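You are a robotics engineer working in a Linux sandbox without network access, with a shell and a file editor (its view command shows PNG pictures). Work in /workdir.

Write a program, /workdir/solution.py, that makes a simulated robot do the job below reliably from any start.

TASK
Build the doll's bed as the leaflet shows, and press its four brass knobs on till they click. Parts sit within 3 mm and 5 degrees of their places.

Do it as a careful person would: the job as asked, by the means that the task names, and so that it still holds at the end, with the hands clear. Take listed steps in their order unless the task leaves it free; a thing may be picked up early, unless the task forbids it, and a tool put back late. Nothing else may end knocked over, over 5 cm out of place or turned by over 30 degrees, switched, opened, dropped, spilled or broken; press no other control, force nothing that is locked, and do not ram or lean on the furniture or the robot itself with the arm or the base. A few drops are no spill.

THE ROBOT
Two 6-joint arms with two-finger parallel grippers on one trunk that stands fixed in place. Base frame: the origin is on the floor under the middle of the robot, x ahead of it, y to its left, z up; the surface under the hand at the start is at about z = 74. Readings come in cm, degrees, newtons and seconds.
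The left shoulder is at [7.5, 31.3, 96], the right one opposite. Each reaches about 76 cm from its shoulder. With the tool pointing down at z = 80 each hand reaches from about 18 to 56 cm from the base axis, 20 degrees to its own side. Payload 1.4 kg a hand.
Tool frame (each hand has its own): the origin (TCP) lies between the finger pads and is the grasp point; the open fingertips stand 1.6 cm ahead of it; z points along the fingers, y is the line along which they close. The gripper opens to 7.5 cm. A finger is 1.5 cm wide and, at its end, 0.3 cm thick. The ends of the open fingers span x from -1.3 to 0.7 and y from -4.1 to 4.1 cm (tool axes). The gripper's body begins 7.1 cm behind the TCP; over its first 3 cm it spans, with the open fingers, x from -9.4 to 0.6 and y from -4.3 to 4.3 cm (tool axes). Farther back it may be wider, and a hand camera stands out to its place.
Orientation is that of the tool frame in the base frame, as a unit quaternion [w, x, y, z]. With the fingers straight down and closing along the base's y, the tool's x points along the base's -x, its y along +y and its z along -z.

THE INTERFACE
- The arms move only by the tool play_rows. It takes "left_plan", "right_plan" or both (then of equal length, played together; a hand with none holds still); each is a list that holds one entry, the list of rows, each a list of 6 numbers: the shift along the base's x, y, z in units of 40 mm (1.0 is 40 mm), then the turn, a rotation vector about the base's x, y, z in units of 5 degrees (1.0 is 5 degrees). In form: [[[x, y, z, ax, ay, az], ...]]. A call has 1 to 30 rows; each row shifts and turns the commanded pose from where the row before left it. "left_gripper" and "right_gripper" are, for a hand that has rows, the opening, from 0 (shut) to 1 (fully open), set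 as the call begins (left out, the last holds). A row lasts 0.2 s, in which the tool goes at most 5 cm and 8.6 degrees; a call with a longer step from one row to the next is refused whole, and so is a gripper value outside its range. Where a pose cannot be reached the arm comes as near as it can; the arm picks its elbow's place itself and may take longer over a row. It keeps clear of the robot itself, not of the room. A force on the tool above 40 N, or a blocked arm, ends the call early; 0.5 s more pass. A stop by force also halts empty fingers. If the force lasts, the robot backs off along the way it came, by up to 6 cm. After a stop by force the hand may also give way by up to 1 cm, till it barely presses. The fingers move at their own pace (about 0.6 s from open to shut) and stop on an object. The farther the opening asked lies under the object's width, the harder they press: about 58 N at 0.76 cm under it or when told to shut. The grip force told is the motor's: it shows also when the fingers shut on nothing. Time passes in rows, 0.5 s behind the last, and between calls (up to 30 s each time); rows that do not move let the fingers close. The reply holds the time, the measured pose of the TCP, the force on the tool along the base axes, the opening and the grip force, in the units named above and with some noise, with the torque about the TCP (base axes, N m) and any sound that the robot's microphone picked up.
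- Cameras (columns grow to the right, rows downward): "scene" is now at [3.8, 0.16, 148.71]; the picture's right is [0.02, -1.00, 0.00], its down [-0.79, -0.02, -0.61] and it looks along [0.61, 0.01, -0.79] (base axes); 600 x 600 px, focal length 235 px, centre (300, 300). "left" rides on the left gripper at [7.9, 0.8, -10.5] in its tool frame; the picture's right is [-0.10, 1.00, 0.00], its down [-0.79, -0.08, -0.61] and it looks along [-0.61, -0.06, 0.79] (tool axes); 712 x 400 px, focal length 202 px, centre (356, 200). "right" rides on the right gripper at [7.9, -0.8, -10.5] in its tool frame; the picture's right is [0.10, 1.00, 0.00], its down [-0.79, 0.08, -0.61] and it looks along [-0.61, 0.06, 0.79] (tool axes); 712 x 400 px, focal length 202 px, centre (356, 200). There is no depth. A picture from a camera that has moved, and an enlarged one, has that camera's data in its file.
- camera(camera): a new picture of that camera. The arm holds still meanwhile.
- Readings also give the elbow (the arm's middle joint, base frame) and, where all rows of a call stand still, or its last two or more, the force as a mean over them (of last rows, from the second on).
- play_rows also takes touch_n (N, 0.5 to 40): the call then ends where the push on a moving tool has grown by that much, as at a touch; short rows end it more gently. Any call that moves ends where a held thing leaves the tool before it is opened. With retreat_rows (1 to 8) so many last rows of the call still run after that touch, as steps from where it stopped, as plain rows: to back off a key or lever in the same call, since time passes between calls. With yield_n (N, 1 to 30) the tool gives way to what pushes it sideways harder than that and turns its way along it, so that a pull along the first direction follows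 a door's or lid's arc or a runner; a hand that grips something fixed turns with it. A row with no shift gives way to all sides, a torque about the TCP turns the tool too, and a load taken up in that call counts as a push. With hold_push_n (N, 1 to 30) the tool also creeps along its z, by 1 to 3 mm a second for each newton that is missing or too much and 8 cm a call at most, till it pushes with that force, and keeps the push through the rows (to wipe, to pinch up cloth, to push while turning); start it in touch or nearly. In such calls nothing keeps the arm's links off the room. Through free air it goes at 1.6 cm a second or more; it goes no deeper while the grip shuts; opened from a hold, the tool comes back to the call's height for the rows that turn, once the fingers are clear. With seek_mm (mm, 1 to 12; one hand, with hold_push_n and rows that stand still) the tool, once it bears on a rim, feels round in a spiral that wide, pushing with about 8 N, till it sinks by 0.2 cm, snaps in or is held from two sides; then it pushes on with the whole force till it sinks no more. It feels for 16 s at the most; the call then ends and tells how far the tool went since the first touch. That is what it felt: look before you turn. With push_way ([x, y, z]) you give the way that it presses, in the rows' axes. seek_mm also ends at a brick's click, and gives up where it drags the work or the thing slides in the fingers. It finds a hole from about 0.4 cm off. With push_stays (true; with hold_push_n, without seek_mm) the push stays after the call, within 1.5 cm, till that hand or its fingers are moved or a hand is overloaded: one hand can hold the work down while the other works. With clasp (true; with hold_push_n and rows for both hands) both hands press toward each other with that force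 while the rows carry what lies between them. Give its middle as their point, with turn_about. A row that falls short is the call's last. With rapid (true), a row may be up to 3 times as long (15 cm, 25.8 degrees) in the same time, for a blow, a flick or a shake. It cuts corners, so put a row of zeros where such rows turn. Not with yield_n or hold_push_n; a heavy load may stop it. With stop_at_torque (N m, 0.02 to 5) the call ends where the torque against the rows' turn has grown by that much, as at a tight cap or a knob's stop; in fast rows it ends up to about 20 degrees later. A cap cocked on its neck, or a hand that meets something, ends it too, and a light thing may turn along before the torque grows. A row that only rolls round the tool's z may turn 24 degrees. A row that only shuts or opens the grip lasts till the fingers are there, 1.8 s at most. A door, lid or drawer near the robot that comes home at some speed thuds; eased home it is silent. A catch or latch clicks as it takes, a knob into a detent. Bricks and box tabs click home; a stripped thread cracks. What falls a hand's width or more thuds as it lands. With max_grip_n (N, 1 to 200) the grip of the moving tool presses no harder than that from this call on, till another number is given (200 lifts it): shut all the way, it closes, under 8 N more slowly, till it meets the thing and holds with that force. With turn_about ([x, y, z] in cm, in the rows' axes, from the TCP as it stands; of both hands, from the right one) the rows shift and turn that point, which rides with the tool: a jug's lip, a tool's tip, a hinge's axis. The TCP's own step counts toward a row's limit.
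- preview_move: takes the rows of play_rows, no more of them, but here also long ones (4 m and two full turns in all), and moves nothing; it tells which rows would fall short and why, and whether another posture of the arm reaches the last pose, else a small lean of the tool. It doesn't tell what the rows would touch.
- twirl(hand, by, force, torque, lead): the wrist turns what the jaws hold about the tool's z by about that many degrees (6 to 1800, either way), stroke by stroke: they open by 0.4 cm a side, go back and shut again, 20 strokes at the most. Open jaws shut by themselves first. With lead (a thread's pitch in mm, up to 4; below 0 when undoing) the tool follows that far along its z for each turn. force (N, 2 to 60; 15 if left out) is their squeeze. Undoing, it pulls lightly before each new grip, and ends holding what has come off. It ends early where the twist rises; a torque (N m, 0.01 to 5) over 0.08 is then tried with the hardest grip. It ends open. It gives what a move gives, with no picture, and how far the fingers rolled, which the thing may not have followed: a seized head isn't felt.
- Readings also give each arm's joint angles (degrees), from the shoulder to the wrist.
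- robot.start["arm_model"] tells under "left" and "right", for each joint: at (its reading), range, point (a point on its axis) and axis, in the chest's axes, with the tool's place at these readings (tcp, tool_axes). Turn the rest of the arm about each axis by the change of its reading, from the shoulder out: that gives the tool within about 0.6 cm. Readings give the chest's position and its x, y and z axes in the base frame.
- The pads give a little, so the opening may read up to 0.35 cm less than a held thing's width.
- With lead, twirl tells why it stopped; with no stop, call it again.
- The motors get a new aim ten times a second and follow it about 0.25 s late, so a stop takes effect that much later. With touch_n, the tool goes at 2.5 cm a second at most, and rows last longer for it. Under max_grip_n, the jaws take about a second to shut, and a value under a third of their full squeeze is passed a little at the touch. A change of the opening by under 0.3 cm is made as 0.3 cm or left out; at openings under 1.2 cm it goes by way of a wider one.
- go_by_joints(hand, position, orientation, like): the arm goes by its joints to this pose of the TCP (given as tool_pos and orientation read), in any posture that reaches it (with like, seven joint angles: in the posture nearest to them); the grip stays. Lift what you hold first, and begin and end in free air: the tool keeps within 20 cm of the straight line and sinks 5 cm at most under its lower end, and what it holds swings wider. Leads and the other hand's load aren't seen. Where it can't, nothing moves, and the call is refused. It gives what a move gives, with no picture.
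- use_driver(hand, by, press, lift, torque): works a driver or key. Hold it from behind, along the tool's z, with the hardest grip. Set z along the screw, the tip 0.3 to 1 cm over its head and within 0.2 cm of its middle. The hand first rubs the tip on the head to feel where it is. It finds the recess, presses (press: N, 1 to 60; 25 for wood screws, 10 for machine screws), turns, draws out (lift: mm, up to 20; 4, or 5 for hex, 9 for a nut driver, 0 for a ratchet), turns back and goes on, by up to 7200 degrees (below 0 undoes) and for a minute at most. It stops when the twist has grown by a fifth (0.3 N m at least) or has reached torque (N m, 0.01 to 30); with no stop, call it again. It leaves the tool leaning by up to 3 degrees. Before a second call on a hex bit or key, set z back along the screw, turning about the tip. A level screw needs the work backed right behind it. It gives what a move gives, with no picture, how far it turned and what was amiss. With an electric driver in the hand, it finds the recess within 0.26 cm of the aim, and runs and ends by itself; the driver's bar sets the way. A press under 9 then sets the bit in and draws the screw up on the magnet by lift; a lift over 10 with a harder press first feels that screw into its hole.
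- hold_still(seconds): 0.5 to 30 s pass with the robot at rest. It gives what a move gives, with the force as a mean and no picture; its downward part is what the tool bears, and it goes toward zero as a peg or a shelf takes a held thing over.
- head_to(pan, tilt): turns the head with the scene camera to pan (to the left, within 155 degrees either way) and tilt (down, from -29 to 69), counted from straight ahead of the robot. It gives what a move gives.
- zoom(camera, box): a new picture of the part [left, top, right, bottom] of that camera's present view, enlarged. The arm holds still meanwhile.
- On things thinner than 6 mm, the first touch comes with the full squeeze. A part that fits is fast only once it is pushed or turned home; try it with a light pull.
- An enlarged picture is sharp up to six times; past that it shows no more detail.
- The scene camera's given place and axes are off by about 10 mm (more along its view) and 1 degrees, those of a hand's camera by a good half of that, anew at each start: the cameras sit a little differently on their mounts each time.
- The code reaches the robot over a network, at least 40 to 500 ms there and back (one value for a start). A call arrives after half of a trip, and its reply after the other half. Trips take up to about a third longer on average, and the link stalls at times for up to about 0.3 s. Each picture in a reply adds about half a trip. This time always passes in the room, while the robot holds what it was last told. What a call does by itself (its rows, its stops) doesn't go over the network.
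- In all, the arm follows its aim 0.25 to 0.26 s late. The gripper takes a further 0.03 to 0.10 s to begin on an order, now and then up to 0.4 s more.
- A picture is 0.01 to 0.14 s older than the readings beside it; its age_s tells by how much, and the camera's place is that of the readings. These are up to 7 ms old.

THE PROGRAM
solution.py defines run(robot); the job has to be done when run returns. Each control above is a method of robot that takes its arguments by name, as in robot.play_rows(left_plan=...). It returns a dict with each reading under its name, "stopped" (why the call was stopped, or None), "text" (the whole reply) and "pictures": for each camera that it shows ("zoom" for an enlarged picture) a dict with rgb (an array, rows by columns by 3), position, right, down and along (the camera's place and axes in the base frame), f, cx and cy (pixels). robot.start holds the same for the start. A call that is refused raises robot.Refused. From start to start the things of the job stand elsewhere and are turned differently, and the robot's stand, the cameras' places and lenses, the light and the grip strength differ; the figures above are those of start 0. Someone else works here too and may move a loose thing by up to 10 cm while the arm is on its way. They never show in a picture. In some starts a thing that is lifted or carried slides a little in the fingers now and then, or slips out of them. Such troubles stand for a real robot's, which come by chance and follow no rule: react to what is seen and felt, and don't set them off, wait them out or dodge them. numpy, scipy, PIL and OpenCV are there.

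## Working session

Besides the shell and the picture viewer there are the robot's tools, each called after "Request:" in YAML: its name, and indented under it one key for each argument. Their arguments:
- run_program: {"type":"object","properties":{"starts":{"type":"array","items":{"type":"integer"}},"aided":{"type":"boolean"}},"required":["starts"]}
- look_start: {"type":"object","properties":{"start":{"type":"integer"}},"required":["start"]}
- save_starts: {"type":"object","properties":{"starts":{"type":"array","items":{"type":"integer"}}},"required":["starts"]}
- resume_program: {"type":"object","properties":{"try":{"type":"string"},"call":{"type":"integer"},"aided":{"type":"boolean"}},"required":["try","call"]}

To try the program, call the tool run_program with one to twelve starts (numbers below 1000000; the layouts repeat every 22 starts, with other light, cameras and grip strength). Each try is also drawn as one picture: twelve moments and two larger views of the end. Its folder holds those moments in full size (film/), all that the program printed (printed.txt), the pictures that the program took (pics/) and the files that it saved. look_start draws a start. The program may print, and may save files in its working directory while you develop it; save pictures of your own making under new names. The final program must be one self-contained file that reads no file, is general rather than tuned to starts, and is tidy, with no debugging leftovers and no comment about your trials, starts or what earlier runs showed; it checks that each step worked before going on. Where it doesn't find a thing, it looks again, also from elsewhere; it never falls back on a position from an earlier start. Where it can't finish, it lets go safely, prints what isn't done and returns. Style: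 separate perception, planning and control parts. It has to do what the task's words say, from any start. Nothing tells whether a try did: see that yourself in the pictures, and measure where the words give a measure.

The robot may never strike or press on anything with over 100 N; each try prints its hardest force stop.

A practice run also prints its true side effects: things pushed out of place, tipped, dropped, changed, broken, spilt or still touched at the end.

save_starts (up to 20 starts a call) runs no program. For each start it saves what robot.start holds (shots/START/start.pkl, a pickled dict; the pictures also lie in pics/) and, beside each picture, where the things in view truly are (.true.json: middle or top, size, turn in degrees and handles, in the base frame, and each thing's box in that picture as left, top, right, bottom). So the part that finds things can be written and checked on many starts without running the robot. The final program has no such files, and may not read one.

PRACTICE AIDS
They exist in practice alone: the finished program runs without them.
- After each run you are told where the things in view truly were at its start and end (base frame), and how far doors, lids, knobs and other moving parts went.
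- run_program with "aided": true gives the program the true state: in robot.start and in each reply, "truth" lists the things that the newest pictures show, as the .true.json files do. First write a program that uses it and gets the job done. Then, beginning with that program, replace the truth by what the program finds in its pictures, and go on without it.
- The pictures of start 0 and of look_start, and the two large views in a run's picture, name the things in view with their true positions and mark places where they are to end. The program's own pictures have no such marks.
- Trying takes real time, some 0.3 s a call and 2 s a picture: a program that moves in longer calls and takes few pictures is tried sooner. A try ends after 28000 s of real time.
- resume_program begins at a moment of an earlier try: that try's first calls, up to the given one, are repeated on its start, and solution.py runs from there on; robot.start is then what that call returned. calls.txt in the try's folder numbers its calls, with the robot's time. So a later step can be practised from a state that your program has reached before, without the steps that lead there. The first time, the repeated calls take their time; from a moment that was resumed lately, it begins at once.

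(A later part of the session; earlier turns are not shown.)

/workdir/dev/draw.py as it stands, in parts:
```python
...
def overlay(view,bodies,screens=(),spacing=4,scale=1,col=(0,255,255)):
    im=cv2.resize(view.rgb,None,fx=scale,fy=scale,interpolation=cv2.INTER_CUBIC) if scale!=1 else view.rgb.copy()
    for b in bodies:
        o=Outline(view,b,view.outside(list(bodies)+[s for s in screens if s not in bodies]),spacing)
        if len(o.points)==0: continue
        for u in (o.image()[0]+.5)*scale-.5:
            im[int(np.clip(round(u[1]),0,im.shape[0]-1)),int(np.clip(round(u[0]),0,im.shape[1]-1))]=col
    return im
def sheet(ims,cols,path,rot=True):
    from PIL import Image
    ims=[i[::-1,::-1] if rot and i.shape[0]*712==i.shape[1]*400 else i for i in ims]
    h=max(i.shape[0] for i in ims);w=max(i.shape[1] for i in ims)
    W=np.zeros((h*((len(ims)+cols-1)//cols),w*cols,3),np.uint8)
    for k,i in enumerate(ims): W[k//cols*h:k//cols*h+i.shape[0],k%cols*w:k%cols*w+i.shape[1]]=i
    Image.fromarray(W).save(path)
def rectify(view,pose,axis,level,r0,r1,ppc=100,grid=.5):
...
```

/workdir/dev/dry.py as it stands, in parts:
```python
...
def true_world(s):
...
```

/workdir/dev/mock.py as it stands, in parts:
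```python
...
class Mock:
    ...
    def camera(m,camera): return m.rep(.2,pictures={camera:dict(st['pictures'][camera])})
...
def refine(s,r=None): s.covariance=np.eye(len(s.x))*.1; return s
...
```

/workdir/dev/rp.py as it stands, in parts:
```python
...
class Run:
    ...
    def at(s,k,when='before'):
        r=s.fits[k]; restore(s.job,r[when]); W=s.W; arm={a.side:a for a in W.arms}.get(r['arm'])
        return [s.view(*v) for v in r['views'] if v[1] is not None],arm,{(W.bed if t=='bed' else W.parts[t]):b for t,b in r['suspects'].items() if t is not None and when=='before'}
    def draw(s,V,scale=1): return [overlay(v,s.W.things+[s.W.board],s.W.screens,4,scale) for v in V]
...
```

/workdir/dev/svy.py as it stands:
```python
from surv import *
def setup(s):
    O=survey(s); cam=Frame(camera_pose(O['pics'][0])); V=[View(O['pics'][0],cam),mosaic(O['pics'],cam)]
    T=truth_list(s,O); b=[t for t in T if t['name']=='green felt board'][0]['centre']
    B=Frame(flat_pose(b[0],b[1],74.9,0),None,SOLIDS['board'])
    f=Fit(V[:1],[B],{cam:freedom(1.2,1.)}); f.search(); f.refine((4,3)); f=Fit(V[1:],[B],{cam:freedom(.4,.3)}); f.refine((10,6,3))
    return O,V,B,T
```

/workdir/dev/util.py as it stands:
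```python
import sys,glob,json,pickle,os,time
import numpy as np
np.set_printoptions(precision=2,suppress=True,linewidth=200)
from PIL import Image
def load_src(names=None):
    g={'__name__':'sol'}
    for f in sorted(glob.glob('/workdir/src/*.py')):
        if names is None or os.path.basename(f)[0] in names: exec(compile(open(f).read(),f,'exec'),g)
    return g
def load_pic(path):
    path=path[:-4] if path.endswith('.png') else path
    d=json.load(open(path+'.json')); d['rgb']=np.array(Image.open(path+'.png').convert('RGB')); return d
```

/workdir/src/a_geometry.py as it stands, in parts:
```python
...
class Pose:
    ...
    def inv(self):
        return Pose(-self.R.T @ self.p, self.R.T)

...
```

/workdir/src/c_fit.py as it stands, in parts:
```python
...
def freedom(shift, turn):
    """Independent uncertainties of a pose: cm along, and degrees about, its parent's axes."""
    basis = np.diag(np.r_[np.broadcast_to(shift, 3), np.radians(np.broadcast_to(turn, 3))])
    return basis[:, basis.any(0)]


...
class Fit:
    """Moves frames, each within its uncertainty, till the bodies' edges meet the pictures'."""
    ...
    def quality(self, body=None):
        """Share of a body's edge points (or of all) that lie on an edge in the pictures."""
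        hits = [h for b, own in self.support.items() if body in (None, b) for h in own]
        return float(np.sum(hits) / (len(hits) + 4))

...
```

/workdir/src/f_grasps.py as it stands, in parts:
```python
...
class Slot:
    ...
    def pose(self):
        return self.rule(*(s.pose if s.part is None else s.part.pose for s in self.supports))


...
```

```bash
cd /workdir; python - <<'E'
import sys; sys.path.insert(0,'dev')
from dry import *
for s in range(20):
    W=true_world(s); b=W.board.pose.p; o=[]
    for p in W.parts:
        m=p.middle-b; c=p.pose(p.solid.corners)-b
        out=(np.abs(c[:,0]).max()>17.5) or (np.abs(c[:,1]).max()>43.5)
        if out or (p.kind!='knob' and p.pose.tilt>5) or p.pose.tilt>120 or p.pose.tilt<30 and p.kind=='knob':
            ax=p.pose.R[:,2] if p.kind=='knob' else p.pose.R[:,0]
            o.append(f"{p.kind[:2]}({m[0]:.1f},{m[1]:.1f},{m[2]:.1f} a{np.degrees(np.arctan2(ax[1],ax[0])):.0f} t{p.pose.tilt:.0f})")
    print(s,b[:2],len(W.parts),' '.join(o))
E
```

```text
0 [49.  0.] 15 sl(-12.5,39.1,0.8 a-90 t0) sl(-3.7,42.6,0.8 a-89 t0) sl(10.9,45.9,0.1 a-176 t90) kn(-4.5,-46.8,0.5 a-171 t162)
1 [54. -5.] 15 sl(-16.7,36.8,0.8 a-112 t0) kn(-19.6,-36.1,0.2 a-6 t90)
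2 [54. -5.] 15 sl(-5.8,45.8,-0.2 a176 t0) sl(14.2,39.7,0.8 a-23 t0)
3 [54.  5.] 15 sl(-17.1,41.6,0.8 a-91 t0) sl(14.1,35.3,0.8 a-50 t0)
4 [ 49. -10.] 15 sl(-12.6,42.2,0.8 a82 t0) sl(-12.4,12.2,0.8 a-140 t0) sl(-7.0,40.9,0.8 a-96 t0) sl(14.1,35.9,0.8 a-128 t0) kn(-11.3,-45.9,0.2 a-14 t90) kn(-20.2,-7.1,0.2 a83 t90) kn(-17.4,-17.8,1.1 a-115 t90)
5 [49. 15.] 15 sl(-14.7,41.3,0.8 a89 t0) sl(12.9,42.9,0.8 a60 t0) kn(-5.7,-46.1,0.2 a-102 t90)
6 [49.  5.] 15 ra(11.3,44.5,0.6 a89 t0) sl(-0.4,42.9,0.8 a119 t0) sl(-19.3,9.7,-0.2 a92 t0) kn(-17.7,-25.8,1.1 a-112 t90) kn(-19.5,-37.4,0.2 a37 t90)
7 [49.  0.] 15 ra(2.7,24.9,1.5 a7 t0) sl(-14.8,4.9,0.8 a63 t0) sl(14.2,37.8,0.8 a93 t0) sl(-13.3,39.3,0.8 a64 t0) kn(-19.6,-20.3,0.2 a-78 t90) kn(-20.0,-43.0,0.2 a47 t90) kn(1.8,-47.7,0.2 a164 t90)
8 [ 49. -20.] 14 sl(-16.8,45.8,-0.5 a-118 t0) sl(-11.8,16.5,0.8 a-161 t0) sl(-4.4,37.5,0.8 a95 t0) sl(4.6,37.6,0.8 a75 t0) sl(12.0,36.6,0.8 a98 t0) kn(-19.7,-1.5,0.2 a10 t90)
9 [54.  5.] 15 sl(-11.2,11.0,0.8 a174 t0) sl(11.5,43.4,0.8 a44 t0) kn(-5.4,-45.8,0.2 a155 t90)
10 [ 49. -10.] 15 ra(5.8,26.1,1.5 a-3 t0) sl(-19.9,44.1,0.1 a82 t90) sl(13.4,41.3,0.8 a-102 t0) sl(-3.2,37.2,0.8 a-93 t0) kn(-19.3,-24.4,0.4 a133 t90) kn(-19.4,2.9,0.2 a169 t90) kn(-19.3,-5.6,0.2 a25 t90)
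11 [49. 10.] 15 sh(10.9,-15.2,6.7 a10 t0) sl(-5.5,42.3,0.8 a-88 t0) sl(-10.0,37.3,0.8 a-86 t0) sl(12.3,37.5,0.8 a102 t0) kn(-19.8,7.8,0.2 a-104 t90) kn(-17.2,-9.3,1.1 a-141 t90)
12 [54. -5.] 15 sh(-9.5,-8.7,6.7 a-167 t0) sl(-16.5,43.0,0.8 a-69 t0) sl(8.5,45.3,-0.2 a0 t0) kn(-17.8,2.6,1.1 a126 t90)
13 [ 49. -10.] 15 sl(0.5,41.7,0.8 a-78 t0) sl(-17.3,11.7,0.8 a72 t0) sl(11.1,42.5,0.8 a-94 t0) kn(-17.8,-1.1,1.1 a-69 t90)
14 [54. 10.] 15 sl(-13.5,10.4,0.8 a-33 t0) sl(-10.3,37.7,0.8 a-102 t0) sl(13.1,32.0,0.8 a166 t0) kn(4.0,-48.1,0.2 a-9 t90)
15 [ 49. -10.] 15 ra(3.2,-2.6,1.5 a2 t0) sl(-19.9,25.7,-0.2 a-90 t0) sl(-2.9,43.2,0.8 a-159 t0) sl(15.9,37.5,0.8 a-108 t0) sl(-16.1,42.4,0.8 a-114 t0)
16 [ 49. -20.] 14 sh(-9.5,-22.7,6.7 a168 t0) sl(-14.7,41.1,0.8 a84 t0) sl(12.5,36.6,0.8 a79 t0)
17 [54.  0.] 15 sh(9.0,-15.6,6.7 a163 t0) kn(-11.6,-46.2,0.2 a-1 t90)
18 [54.  5.] 15 sl(-14.1,40.0,0.8 a80 t0) sl(0.0,39.5,0.8 a-114 t0) sl(9.6,40.9,0.8 a-63 t0) kn(-10.9,-46.1,0.2 a23 t90)
19 [54.  5.] 15 ra(15.8,25.2,1.5 a-6 t0) sl(-18.7,39.5,-0.2 a-82 t0) sl(-5.3,42.5,0.8 a91 t0) sl(13.4,31.3,0.8 a171 t0) kn(-16.1,-7.5,1.1 a169 t90) kn(-6.8,-45.7,0.2 a176 t90)
```

```bash
cd /workdir; for s in 17 12 9; do grep -vE " mv | room |steer |bear " runs/012_start$s/log.txt | sed -n '/MOVE tall panel/,$p' | grep -vE "FIT#.*v1" | sed -E 's/ +/ /g; s/T\[[^]]*\] y-?[0-9.]+ t[0-9]+ d\[[^]]*\]$//; s/ [0-9.]+s$//' | cut -c1-150 | head -$((s==17?34:s==12?16:22)); echo; done
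```

```text
 43 66.1 MOVE tall panel (52.67,-37.14,75.50 y-179.3 t0.0) -> tall panel (45.35,10.55,82.10 y-0.3 t0.0) right cost 2.0 rough False lean 62
 46 75.6 inspect True tall panel (52.46,-37.08,75.50 y179.6 t0.0) moved 0.21,1 
 48 79.2 grip 0.00 -> 0.52
 53 86.9 FIT#9 v3 q0.89 | tall panel 0.66,1.2 q0.92/240 (45.12,10.69,94.99 y0.2 t0.4) | bed 0.07,0.1 | tool 0.39,0.5
 53 86.9 study off [-0.25 0.14 3.55 -0.24 -0.03 3.43] T[45.6, 11.7, 100.4] y-90.0 t0 d[ 0.52 1.02 -0.14] 
 57 89.7 FIT#10 v3 q0.89 | tall panel 0.12,0.1 q0.93/250 (45.33,10.80,91.64 y-0.3 t0.2) | bed 0.06,0.0 | tool 0.12,0.1
 57 89.7 study off [0.02 0.18 0.11 0.02 0.13 0.17] T[45.9, 11.8, 97.0] y-90.0 t0 d[ 0.55 0.99 -0.19] 
 61 95.5 steered 4 [-0.4 -0.6 0.5 -0. -0.5 0. -0.4 0.2 0.7]
 64 95.5 FIT#11 v3 q0.89 | tall panel 0.02,0.1 q0.94/247 (45.41,10.66,91.68 y-0.4 t0.7) | bed 0.07,0.3 | tool 0.03,0.1
 64 95.5 study off [ 0.22 -0.05 0.19 0.23 0.01 0.16] T[45.9, 11.7, 97.1] y-90.0 t1 d[ 0.5 0.98 -0.13] 
 69 102.7 steered 5 [-0.1 0.9 0.4 -0. -0.5 0. -0.1 0.1 0.6]
 72 102.7 FIT#12 v3 q0.88 | tall panel 0.02,0.2 q0.92/252 (45.20,10.69,91.72 y-0.4 t0.6) | bed 0.08,0.3 | tool 0.01,0.0
 72 102.7 study off [ 0.07 -0.14 0.23 0.07 0.01 0.2 ] T[45.8, 11.7, 97.1] y-90.0 t1 d[ 0.62 0.95 -0.16] 
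 79 112.4 steered 7 [ 0.1 -0.3 1. -0. -0.4 0. 0.1 -0.8 0.6]
 82 112.4 FIT#13 v3 q0.89 | tall panel 0.02,0.2 q0.94/247 (45.10,10.81,91.68 y0.1 t0.6) | bed 0.14,0.3 | tool 0.04,0.1
 82 112.4 study off [0.04 0.17 0.19 0.04 0.08 0.18] T[45.7, 11.8, 97.1] y-90.0 t1 d[ 0.6 0.94 -0.13] 
 86 118.3 steered 4 [-0.4 0.1 0.1 -0. -0.5 0. -0.4 -0.5 0.6]
 89 118.3 FIT#14 v3 q0.89 | tall panel 0.01,0.0 q0.94/248 (45.10,10.73,91.74 y-0.3 t0.6) | bed 0.10,0.1 | tool 0.03,0.0
 89 118.3 study off [0.11 0.1 0.27 0.11 0.06 0.21] T[45.7, 11.7, 97.2] y-90.0 t1 d[ 0.62 0.91 -0.09] 
 95 123.5 FIT#15 v3 q0.88 | tall panel 0.01,0.1 q0.93/247 (45.05,10.70,91.49 y-0.3 t0.9) | bed 0.02,0.1 | tool 0.04,0.1
 95 123.5 study off [ 0.07 0.06 -0.01 0.07 0.01 -0.01] T[45.7, 11.7, 96.9] y-90.0 t1 d[ 0.65 0.92 -0.14] 
 95 123.5 ENTER False
 99 125.9 FIT#16 v3 q0.90 | tall panel 0.01,0.2 q0.94/251 (44.97,10.57,92.78 y-0.3 t1.1) | bed 0.01,0.2 | tool 0.04,0.1
 99 125.9 study off [ 0.04 -0.1 1.27 0.04 -0.09 1.29] T[45.6, 11.6, 98.2] y-90.0 t1 d[ 0.63 0.92 -0.13] 
 103 128.5 FIT#17 v3 q0.89 | tall panel 0.03,0.2 q0.94/246 (44.55,10.76,92.20 y0.1 t0.7) | bed 0.02,0.1 | tool 0.08,0.1
 103 128.5 study off [-0.42 0.17 0.6 -0.42 0.02 0.79] T[45.2, 11.7, 97.6] y-90.0 t1 d[ 0.58 0.95 -0.15] 
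 105 131.9 steered 2 [-0. -0.4 -0.5 -0. -0.4 -0. 0. -1. -0.5]
 108 131.9 FIT#18 v3 q0.88 | tall panel 0.03,0.0 q0.94/249 (45.01,10.73,91.87 y-0.5 t0.2) | bed 0.01,0.0 | tool 0.03,0.1
 108 131.9 study off [0.03 0.06 0.38 0.03 0.09 0.36] T[45.6, 11.7, 97.2] y-90.0 t0 d[ 0.59 0.95 -0.22] 
 109 134.0 steered 1 [-0.1 -0.1 -0.6 -0. -0.5 -0. -0.1 -0.1 -0.5]
 112 134.0 FIT#19 v3 q0.89 | tall panel 0.02,0.1 q0.93/249 (44.99,10.68,91.86 y-0.4 t0.5) | bed 0.00,0.1 | tool 0.02,0.0
 112 134.0 study off [0.02 0.01 0.36 0.02 0.03 0.37] T[45.6, 11.7, 97.2] y-90.0 t1 d[ 0.61 0.97 -0.21] 
 118 139.2 FIT#20 v3 q0.89 | tall panel 0.02,0.1 q0.94/244 (44.97,10.67,91.46 y-0.5 t0.9) | bed 0.03,0.0 | tool 0.02,0.1
 118 139.2 study off [ 0.05 -0.02 -0.08 0.05 0.03 -0.01] T[45.6, 11.7, 96.9] y-90.0 t1 d[ 0.6 0.94 -0.1 ] 

 56 94.6 MOVE tall panel (54.03,-40.93,75.50 y0.2 t0.0) -> tall panel (46.96,5.02,82.10 y-0.5 t0.0) right cost 1.7 rough False lean 42
 59 106.2 inspect True tall panel (53.96,-41.01,75.50 y0.2 t0.0) moved 0.11,0 
 61 111.0 steered 1 [0.6 0.2 0.1 0.1 0.1 0. 0.6 0.2 0. ]
 62 112.4 grip 0.00 -> 0.53
 67 120.6 FIT#12 v3 q0.86 | tall panel 0.28,1.1 q0.88/249 (46.87,4.89,95.26 y-0.4 t0.5) | bed 0.10,0.0 | tool 0.34,0.9
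 67 120.6 study off [-0.18 -0.09 3.73 -0.18 -0.11 3.78] T[46.1, 4.9, 100.8] y-90.0 t1 d[-0.79 -0.03 -0.01] 
 71 125.2 FIT#13 v3 q0.85 | tall panel 0.22,0.5 q0.89/260 (47.04,4.93,91.33 y-0.5 t0.9) | bed 0.04,0.0 | tool 0.13,0.2
 71 125.2 study off [ 0.02 -0.04 -0.23 0.02 -0.02 -0.11] T[46.1, 5.0, 96.8] y-90.0 t2 d[-0.99 -0. -0.08] 
 77 137.1 steered 6 [ 0.1 -1. -0.6 -0. -0.5 -0. 0.1 -1. -0.7]
 80 137.1 FIT#14 v3 q0.85 | tall panel 0.34,0.5 q0.89/263 (46.80,4.99,92.11 y-0.3 t0.5) | bed 0.02,0.0 | tool 0.05,0.1
 80 137.1 study off [-0.22 0.05 0.66 -0.22 -0.01 0.55] T[46.1, 5.0, 97.4] y-90.0 t1 d[-0.66 -0.02 -0.26] 
 88 152.3 steered 8 [ 1. 0.5 -0.3 0. -0.4 0. 0.9 1. 0.5]
 91 152.3 FIT#15 v3 q0.85 | tall panel 0.18,0.8 q0.89/262 (47.07,4.98,91.89 y-0.5 t1.3) | bed 0.00,0.0 | tool 0.03,0.1
 91 152.3 study off [ 0.05 -0.01 0.54 0.06 0.02 0.23] T[46.2, 5.0, 97.1] y-90.0 t2 d[-0.76 -0.03 -0.33] 
 94 159.5 steered 3 [-0.1 0.7 -0.8 0. 0. -0. -0.2 0.8 -0. ]
 97 159.5 FIT#16 v3 q0.85 | tall panel 0.14,0.6 q0.90/264 (46.98,4.99,91.97 y-0.2 t0.9) | bed 0.01,0.0 | tool 0.02,0.1

 53 88.0 MOVE tall panel (54.30,-30.63,75.50 y0.9 t0.0) -> tall panel (46.65,15.51,82.10 y0.2 t0.0) right cost 3.0 rough False lean 62
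 56 97.0 inspect True tall panel (53.68,-30.58,75.50 y0.6 t0.0) moved 0.62,0 
 58 100.5 steered 1 [-0.1 -0.1 -0.3 -0. -0.2 -0. -0.1 -0.1 -0.2]
 59 101.8 grip 0.00 -> 0.53
 64 109.7 FIT#13 v3 q0.90 | tall panel 0.81,0.1 q0.93/239 (48.45,14.32,95.16 y0.9 t1.2) | bed 0.26,0.0 | tool 0.42,0.4
 64 109.7 study off [ 1.5 -1.11 3.51 1.5 -1.27 3.81] T[48.1, 13.7, 100.9] y-90.0 t1 d[-0.45 -0.66 0.19] 
 68 112.5 FIT#14 v3 q0.88 | tall panel 0.30,0.4 q0.92/229 (46.91,15.42,91.10 y0.3 t1.4) | bed 0.18,0.2 | tool 0.09,0.3
 68 112.5 study off [-0.14 -0.03 -0.48 -0.14 0.06 -0.31] T[46.3, 14.9, 96.7] y-90.0 t1 d[-0.66 -0.64 0.05] 
 74 120.9 steered 6 [ 0.4 0.7 -0.2 0. -0.5 0. 0.4 -0.6 0.2]
 77 120.9 FIT#15 v3 q0.89 | tall panel 0.11,0.7 q0.90/247 (47.11,15.40,91.70 y0.4 t1.0) | bed 0.08,0.1 | tool 0.04,0.1
 77 120.9 study off [ 0.01 -0.07 0.13 0.01 0.03 0.26] T[46.4, 14.8, 97.4] y-90.0 t1 d[-0.76 -0.68 0.16] 
 82 127.9 steered 5 [ 0.1 1.1 0.1 -0. -0.6 -0. 0.2 1.2 -0.9]
 85 127.9 FIT#16 v3 q0.91 | tall panel 0.07,0.7 q0.92/247 (47.07,15.40,91.94 y0.7 t0.7) | bed 0.41,0.6 | tool 0.04,0.1
 85 127.9 study off [ 0.54 -0.02 0.46 0.54 0.17 0.42] T[46.3, 14.8, 97.5] y-90.0 t1 d[-0.76 -0.67 0.01] 
 88 132.6 steered 3 [-0.1 0.7 1. -0. -0.6 0. -0. 1.1 -0.4]
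 91 132.6 FIT#17 v3 q0.90 | tall panel 0.10,0.5 q0.93/244 (46.51,15.26,91.83 y1.4 t0.9) | bed 0.01,0.0 | tool 0.03,0.0
 91 132.6 study off [-0.01 -0.04 0.31 -0.01 -0.03 0.35] T[45.9, 14.7, 97.3] y-89.0 t1 d[-0.62 -0.65 -0.08] 
 94 137.1 steered 3 [ 0.2 0.9 -0.3 -0. -0.5 -0. 0.2 1.1 -0.7]
 97 137.1 FIT#18 v3 q0.90 | tall panel 0.05,0.3 q0.94/250 (46.48,15.27,91.89 y1.5 t0.8) | bed 0.01,0.1 | tool 0.01,0.0
 97 137.1 study off [-0.02 -0.02 0.4 -0.02 -0.01 0.38] T[45.9, 14.8, 97.3] y-89.0 t1 d[-0.56 -0.55 -0.14] 
 103 142.1 FIT#19 v3 q0.89 | tall panel 0.18,1.0 q0.91/244 (46.68,15.26,91.55 y1.4 t1.5) | bed 0.06,0.3 | tool 0.05,0.1
 103 142.1 study off [ 0.14 -0.07 -0.07 0.14 -0.13 0.17] T[46.0, 14.8, 97.0] y-89.0 t1 d[-0.77 -0.58 -0.1 ] 
```

```bash
cd /workdir; cat dev/shape.py dev/env.py dev/base.py | cut -c1-260
```

```text
import sys; sys.path.insert(0,'/workdir/dev')
from rp import *
def kind_of(b): return getattr(b,'kind','board')
def shape_cols(kind,P):
    x,y,z=P.T; o=0*x; X=lambda m:np.c_[np.sign(x)*m,o,o]; Y=lambda m:np.c_[o,np.sign(y)*m,o]; Z=lambda m:np.c_[o,o,1.*m]
    if kind=='board':
        low=z<-.5; felt=(np.abs(x)<17.8)&(np.abs(y)<43.8); top=~low&~felt
        return {'b_feltx':X(felt),'b_felty':Y(felt),'b_outx':X(~felt),'b_outy':Y(~felt),'b_feltz':Z(felt),'b_topz':Z(top),'b_lowz':Z(low)}
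    if kind.endswith('end'):
        k=kind[0]; ax=np.abs(x); ay=np.abs(y); top=POST_TOP[kind.split()[0]]
        return {k+'_top':Z(z>top-.01),'e_pegtop':Z(z>top+.5),'e_out':X(ax>9.59),'e_in':X(np.abs(ax-7.4)<.01),'e_peg':X((z>top+.001)|((np.hypot(ax-PEG_X,y)<.35)&(z>top-.01))),'e_posty':Y(np.abs(ay-1.1)<.01),'e_bary':Y(np.abs(ay-.6)<.01),'e_bartop':Z(np.abs(z-7.
    if kind=='rail': return {'r_len':np.c_[x/15.2,o,o],'r_w':Y(1),'r_top':Z(z>2.8)}
    if kind=='slat': return {'s_len':X(np.abs(x)>6.99),'s_w':Y(np.abs(y)>.99),'s_top':Z(z>1.49)}
    if kind=='knob': return {'k_r':np.c_[x,y,o]/1.1,'k_base':Z(z<-1.2),'k_top':Z(z>.9)}
    if kind.endswith('panel'): return {'p_w':X(np.abs(x)>7.6),'p_t':Y(1),kind[0]+'p_top':Z(z>PANELS[kind][0]-.01)}
    return {}
NAMES=[n for k in['board','tall end','short end','rail','slat','knob','tall panel','short panel'] for n in shape_cols(k,np.zeros((1,3)))]; NAMES=list(dict.fromkeys(NAMES))+['hf%','hcx','hcy','sf%','grow']
def system(fit,W):
    A=[];b=[];w=[]
    for o in fit.outlines(fit.spacing):
        px,n,_=o.image(); v=o.view; off,st=v.edges_across(px,n,4); pose=o.body.pose; depth=v.project(pose(o.points))[1]; sg=np.hypot(.6,.03*v.f/depth)
        like=st*np.exp(-.5*off**2/(sg[:,None]**2+.4)); like/=like.sum(1,keepdims=True)+.25; E=np.zeros((len(px),len(NAMES)))
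        for nm,d in shape_cols(kind_of(o.body),o.points).items(): E[:,NAMES.index(nm)]=np.sum((v.project(pose(o.points+.01*d))[0]-px)*n,1)*100*.1
        rn=np.sum((px-v.centre)*n,1)
        if v.camera is W.scene: E[:,-2]=rn*.001
        else: E[:,-5]=rn*.001; E[:,-4:-2]=n*v.f/202*.1
        g=[cv2.remap(v.log,(px+k*n)[None].astype(np.float32),None,cv2.INTER_LINEAR)[0].mean(1) for k in(-2,2)]; E[:,-1]=(g[0]-g[1])*.1
        A.append(np.c_[np.einsum('nka,na->nk',o.motion(fit.free),n),E]); w.append(like.sum(1)/sg**2); b.append((like*off).sum(1)/(like.sum(1)+1e-9))
    A=np.vstack(A);b=np.concatenate(b);w=np.concatenate(w)/3; k=len(fit.x); N=A.T@(A*w[:,None]); N[:k,:k]+=np.eye(k); p=A.T@(w*b)
    return N[k:,k:]-N[k:,:k]@np.linalg.solve(N[:k,:k],N[:k,k:]),p[k:]-N[k:,:k]@np.linalg.solve(N[:k,:k],p[:k])
if __name__=='__main__':
    out=[]
    for name in sys.argv[1:]:
        r=Run(name); S=0;q=0
        for k in list(r.fits)[::2]:
            V,a,_=r.at(k,'after'); W=r.W
            if not V or not a: continue
            free={p:(p.doubt*2 if p.parent is a.tool or p.doubt[2].any() else on_table(.3,1.5)) for p in W.things}; free[a.tool]=freedom(.3,.5); free[W.scene]=freedom(.3,.2)
            f=Fit(V,W.things+[W.board],free,W.screens,7).refine((4,3))
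            if f.quality()>.7: s_,q_=system(f,W); S=S+s_; q=q+q_
        out.append(np.linalg.solve(S+np.eye(len(q)),q)*.1)
    out=np.array(out)
    print('  '.join(f'{n} {m:+.3f}±{s:.3f}' for n,m,s in zip(NAMES,out.mean(0),out.std(0)/np.sqrt(len(out)-1))))
import os; os.environ['OMP_NUM_THREADS']=os.environ['OPENBLAS_NUM_THREADS']='1'
from util import *
globals().update({k:v for k,v in load_src().items() if k!='__name__'})
exec(open('/workdir/dev/draw.py').read()); exec(open('/workdir/dev/truth.py').read())
np.set_printoptions(precision=2,suppress=True,linewidth=200)
def toolR(yaw,tilt=0,side=0):
    """yaw: heading of -x_tool; tilt: lean of fingers toward the heading"""
    return rot((0,0,1),yaw)@rot((0,1,0),-tilt)@rot((1,0,0),side)@np.diag([-1.,1,-1])
class Bot:
    def __init__(s,robot):
        s.r=robot; s.last=robot.start; s.cmd={}
        for h in('left','right'): s.cmd[h]=s.pose(h)
    def pose(s,h): return np.array(s.last[h+'_tool_pos']),q2R(s.last[h+'_orientation'])
    def go(s,h,p=None,R=None,grip=None,step=4.,astep=8.,tail=0,v=True,**kw):
        p0,R0=s.cmd[h]
        p=p0 if p is None else np.array(p,float); R=R0 if R is None else R
        w=np.degrees(logr(R@R0.T)); d=p-p0
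        n=max(1,int(np.ceil(max(np.linalg.norm(d)/step,np.linalg.norm(w)/astep))))
        rows=[[*map(float,d/n/4),*map(float,w/n/5)]]*n+[[0.]*6]*tail
        while rows:
            a={h+'_plan':[rows[:30]]}; rows=rows[30:]
            if grip is not None:a[h+'_gripper']=grip
            s.last=s.r.play_rows(**a,**kw)
        s.cmd[h]=(p,R)
        pm,Rm=s.pose(h)
        if v: print(h,'t',s.last['time'],'cmd',p,'err',pm-p,np.degrees(logr(Rm@R.T)),'F',s.last[h+'_contact_force'],'w',s.last[h+'_width'],s.last[h+'_grip_force'],s.last['stopped'],list(s.last.get('pictures',{})))
        return s.last
    def jgo(s,h,p,R,v=True):
        x,y,z,w=Rot.from_matrix(R).as_quat()
        s.last=s.r.go_by_joints(hand=h,position=[float(a) for a in p],orientation=[float(w),float(x),float(y),float(z)])
        p=np.array(p,float); s.cmd[h]=(p,R)
        pm,Rm=s.pose(h)
        if v: print('J',h,'t',s.last['time'],'cmd',p,'err',pm-p,np.degrees(logr(Rm@R.T)),'F',s.last[h+'_contact_force'],s.last['stopped'])
        return s.last
    def snap(s,cam):
        r=s.r.camera(camera=cam); s.pic=r['pictures'][cam]; s.truth=r.get('truth'); return s.pic
    def zat(s,cam,P,z=4):
        p=s.pic; d=np.array(P)-p['position']; H,W=p['rgb'].shape[:2]
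        u=p['cx']+p['f']*(d@p['right'])/(d@p['along']); v=p['cy']+p['f']*(d@p['down'])/(d@p['along'])
        w,h=W/z/2,H/z/2; u=np.clip(u,w,W-w); v=np.clip(v,h,H-h)
        return s.r.zoom(camera=cam,box=[int(u-w),int(v-h),int(u+w),int(v+h)])['pictures']['zoom']
```

```bash
cd /workdir; grep -h "CONFIRM.*panel" runs/012_*/log.txt | cut -c1-200; python - <<'E'
import sys; sys.path.insert(0,'dev')
from rp import *
r=Run('012_start17')
for x in r.R[::-1]:
    if x['t']=='fit':
        T=x['after']['readings'].get('truth'); T=T['things'] if isinstance(T,dict) else T
        p=[t for t in T if 'tall heart' in t['name']]
        if p and p[0]['centre'][2]<89: print(x['k'],p[0]); break
E
sed -n 9p dev/shape.py | cut -c250-700
```

```text
 116  186.5   CONFIRM False tall panel (46.81,4.81,82.78 y0.9 t3.9) slot (46.91,4.95,82.10 y0.0 t0.0) T[46.2, 4.9, 87.9] y-90.0 t0 d[-0.99  0.06 -0.42]
 170  187.6   CONFIRM False tall panel (44.63,10.71,82.61 y1.3 t1.5) slot (44.70,10.70,82.10 y1.5 t0.0) T[45.6, 11.6, 87.9] y-88.0 t0 d[ 0.83  0.91 -0.26]
 203  228.0   CONFIRM False tall panel (45.44,10.42,82.49 y2.0 t4.0) slot (45.34,10.37,82.10 y1.7 t0.0) T[46.0, 11.4, 87.9] y-88.0 t0 d[ 0.18  0.96 -0.13]
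33 {'name': 'tall heart panel', 'centre': [46.0, 11.4, 87.9], 'size': [0.6, 15.8, 11.1], 'yaw': -88.0, 'tilt': 0, 'foot_top_z': [82.4, 93.5]}
```

```bash
cd /workdir; python - <<'E'
import sys; sys.path.insert(0,'dev')
from rp import *
r=Run('012_start7')
V,a,S=r.at(24,'after'); print([(v.f,v.rgb.shape) for v in V])
W=r.W; e=[p for p in W.parts if p.kind=='tall end'][0]; s=[p for p in W.parts if p.kind=='short end'][0]
ims=r.draw(V[:1]); ims+=[r.draw(V[-1:])[0]]
r=Run('012_start17'); V,a,S=r.at(33,'after'); ims+=r.draw(V[-2:])
sheet(ims,2,'/tmp/l.png')
E
```

```text
[(201.5, (400, 712, 3)), (286.4, (400, 712, 3)), (1355.7, (600, 600, 3))]
```

View /tmp/l.png

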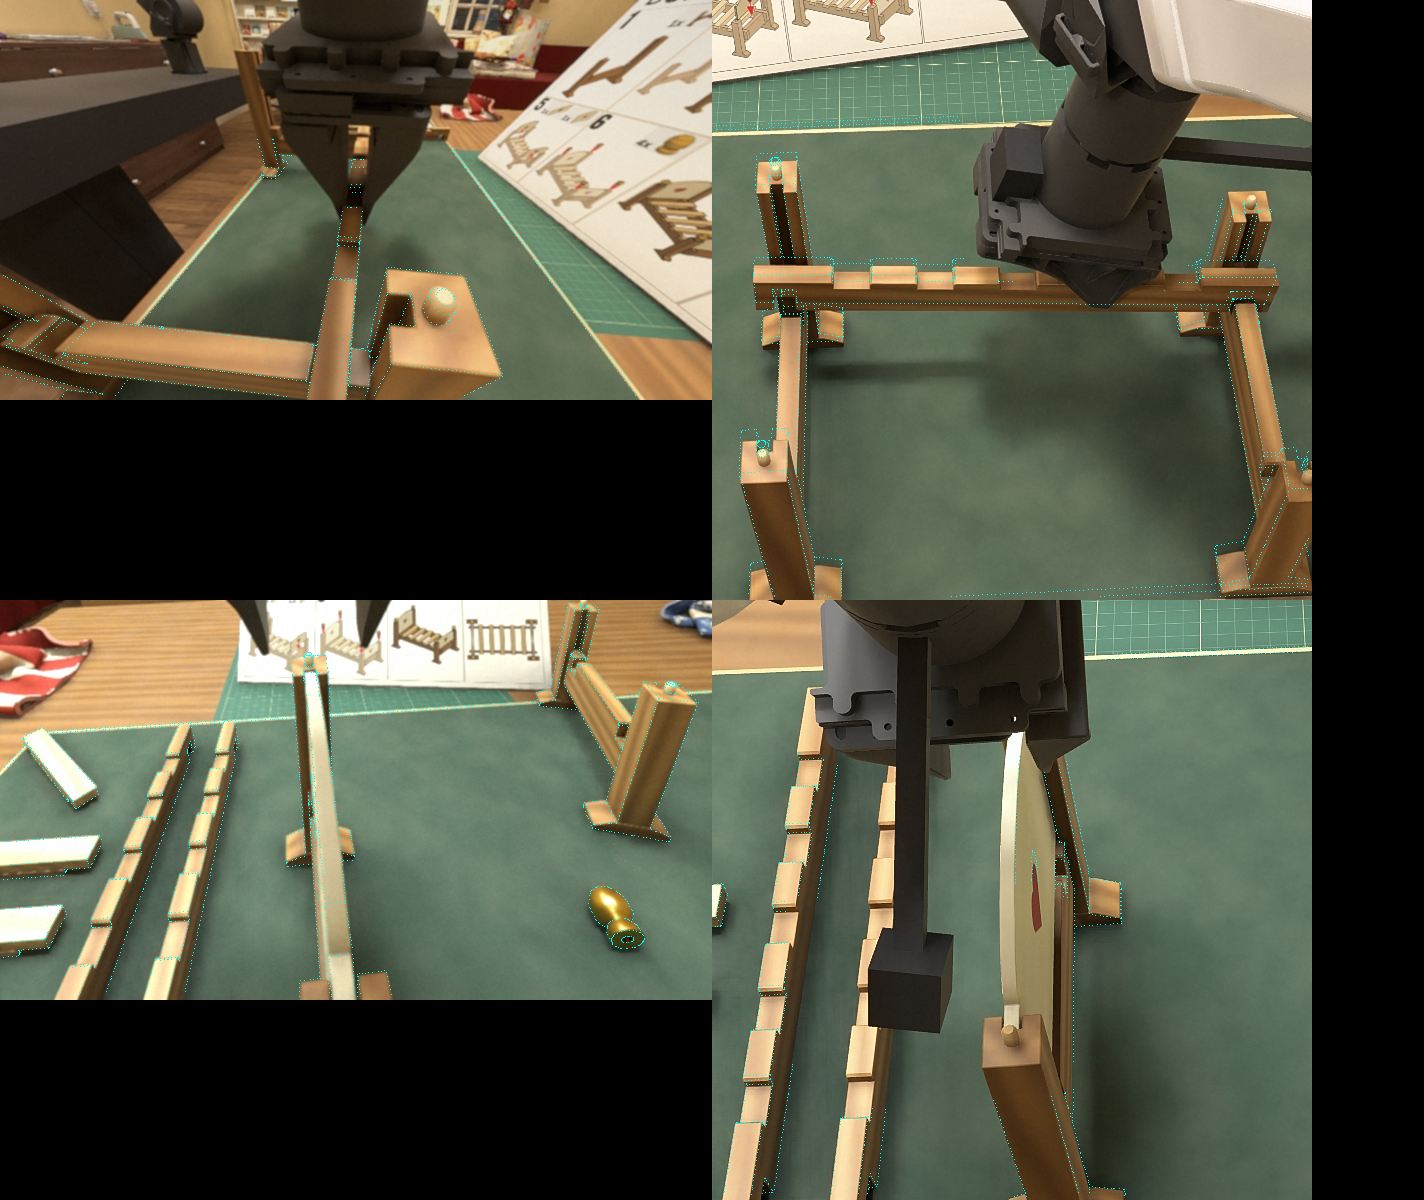

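```bash
cd /workdir; cp -r src bak/src_1200; python - <<'E'
import sys; sys.path.insert(0,'dev')
from rp import *
r=Run('012_start1')
ims=[]
for k in (17,):
    V,a,S=r.at(k,'after'); W=r.W
    s=[p for p in W.parts if p.kind=='short end'][0]; e=[p for p in W.parts if p.kind=='tall end'][0]
    print([(v.f,v.rgb.shape) for v in V], s.pose.p,e.pose.p)
    f=Fit(V[:1],[e],{e:freedom(.3,1.5)},W.things+W.screens,5).refine((5,3,3)); print(f.quality(),e.pose.p,e.pose.yaw,e.pose.tilt)
    side=np.sign(e.pose.inv(V[0].camera.pose.p)[1])
    ims.append(rectify(V[0],e.pose,1,side*.6,(-10,10),(1.5,9),70))
    ims.append(overlay(V[0],W.things,W.screens,3,2)[::-1,::-1])
sheet(ims,1,'/tmp/l.png')
E
```

```text
[(201.5, (400, 712, 3)), (353.4, (400, 712, 3)), (1373.4, (600, 600, 3))] [ 45.89 -19.64  74.9 ] [46.61  7.61 74.9 ]
0.8352200943774171 [46.49  7.47 75.04] -1.3090363605719082 0.5547882405128834
```

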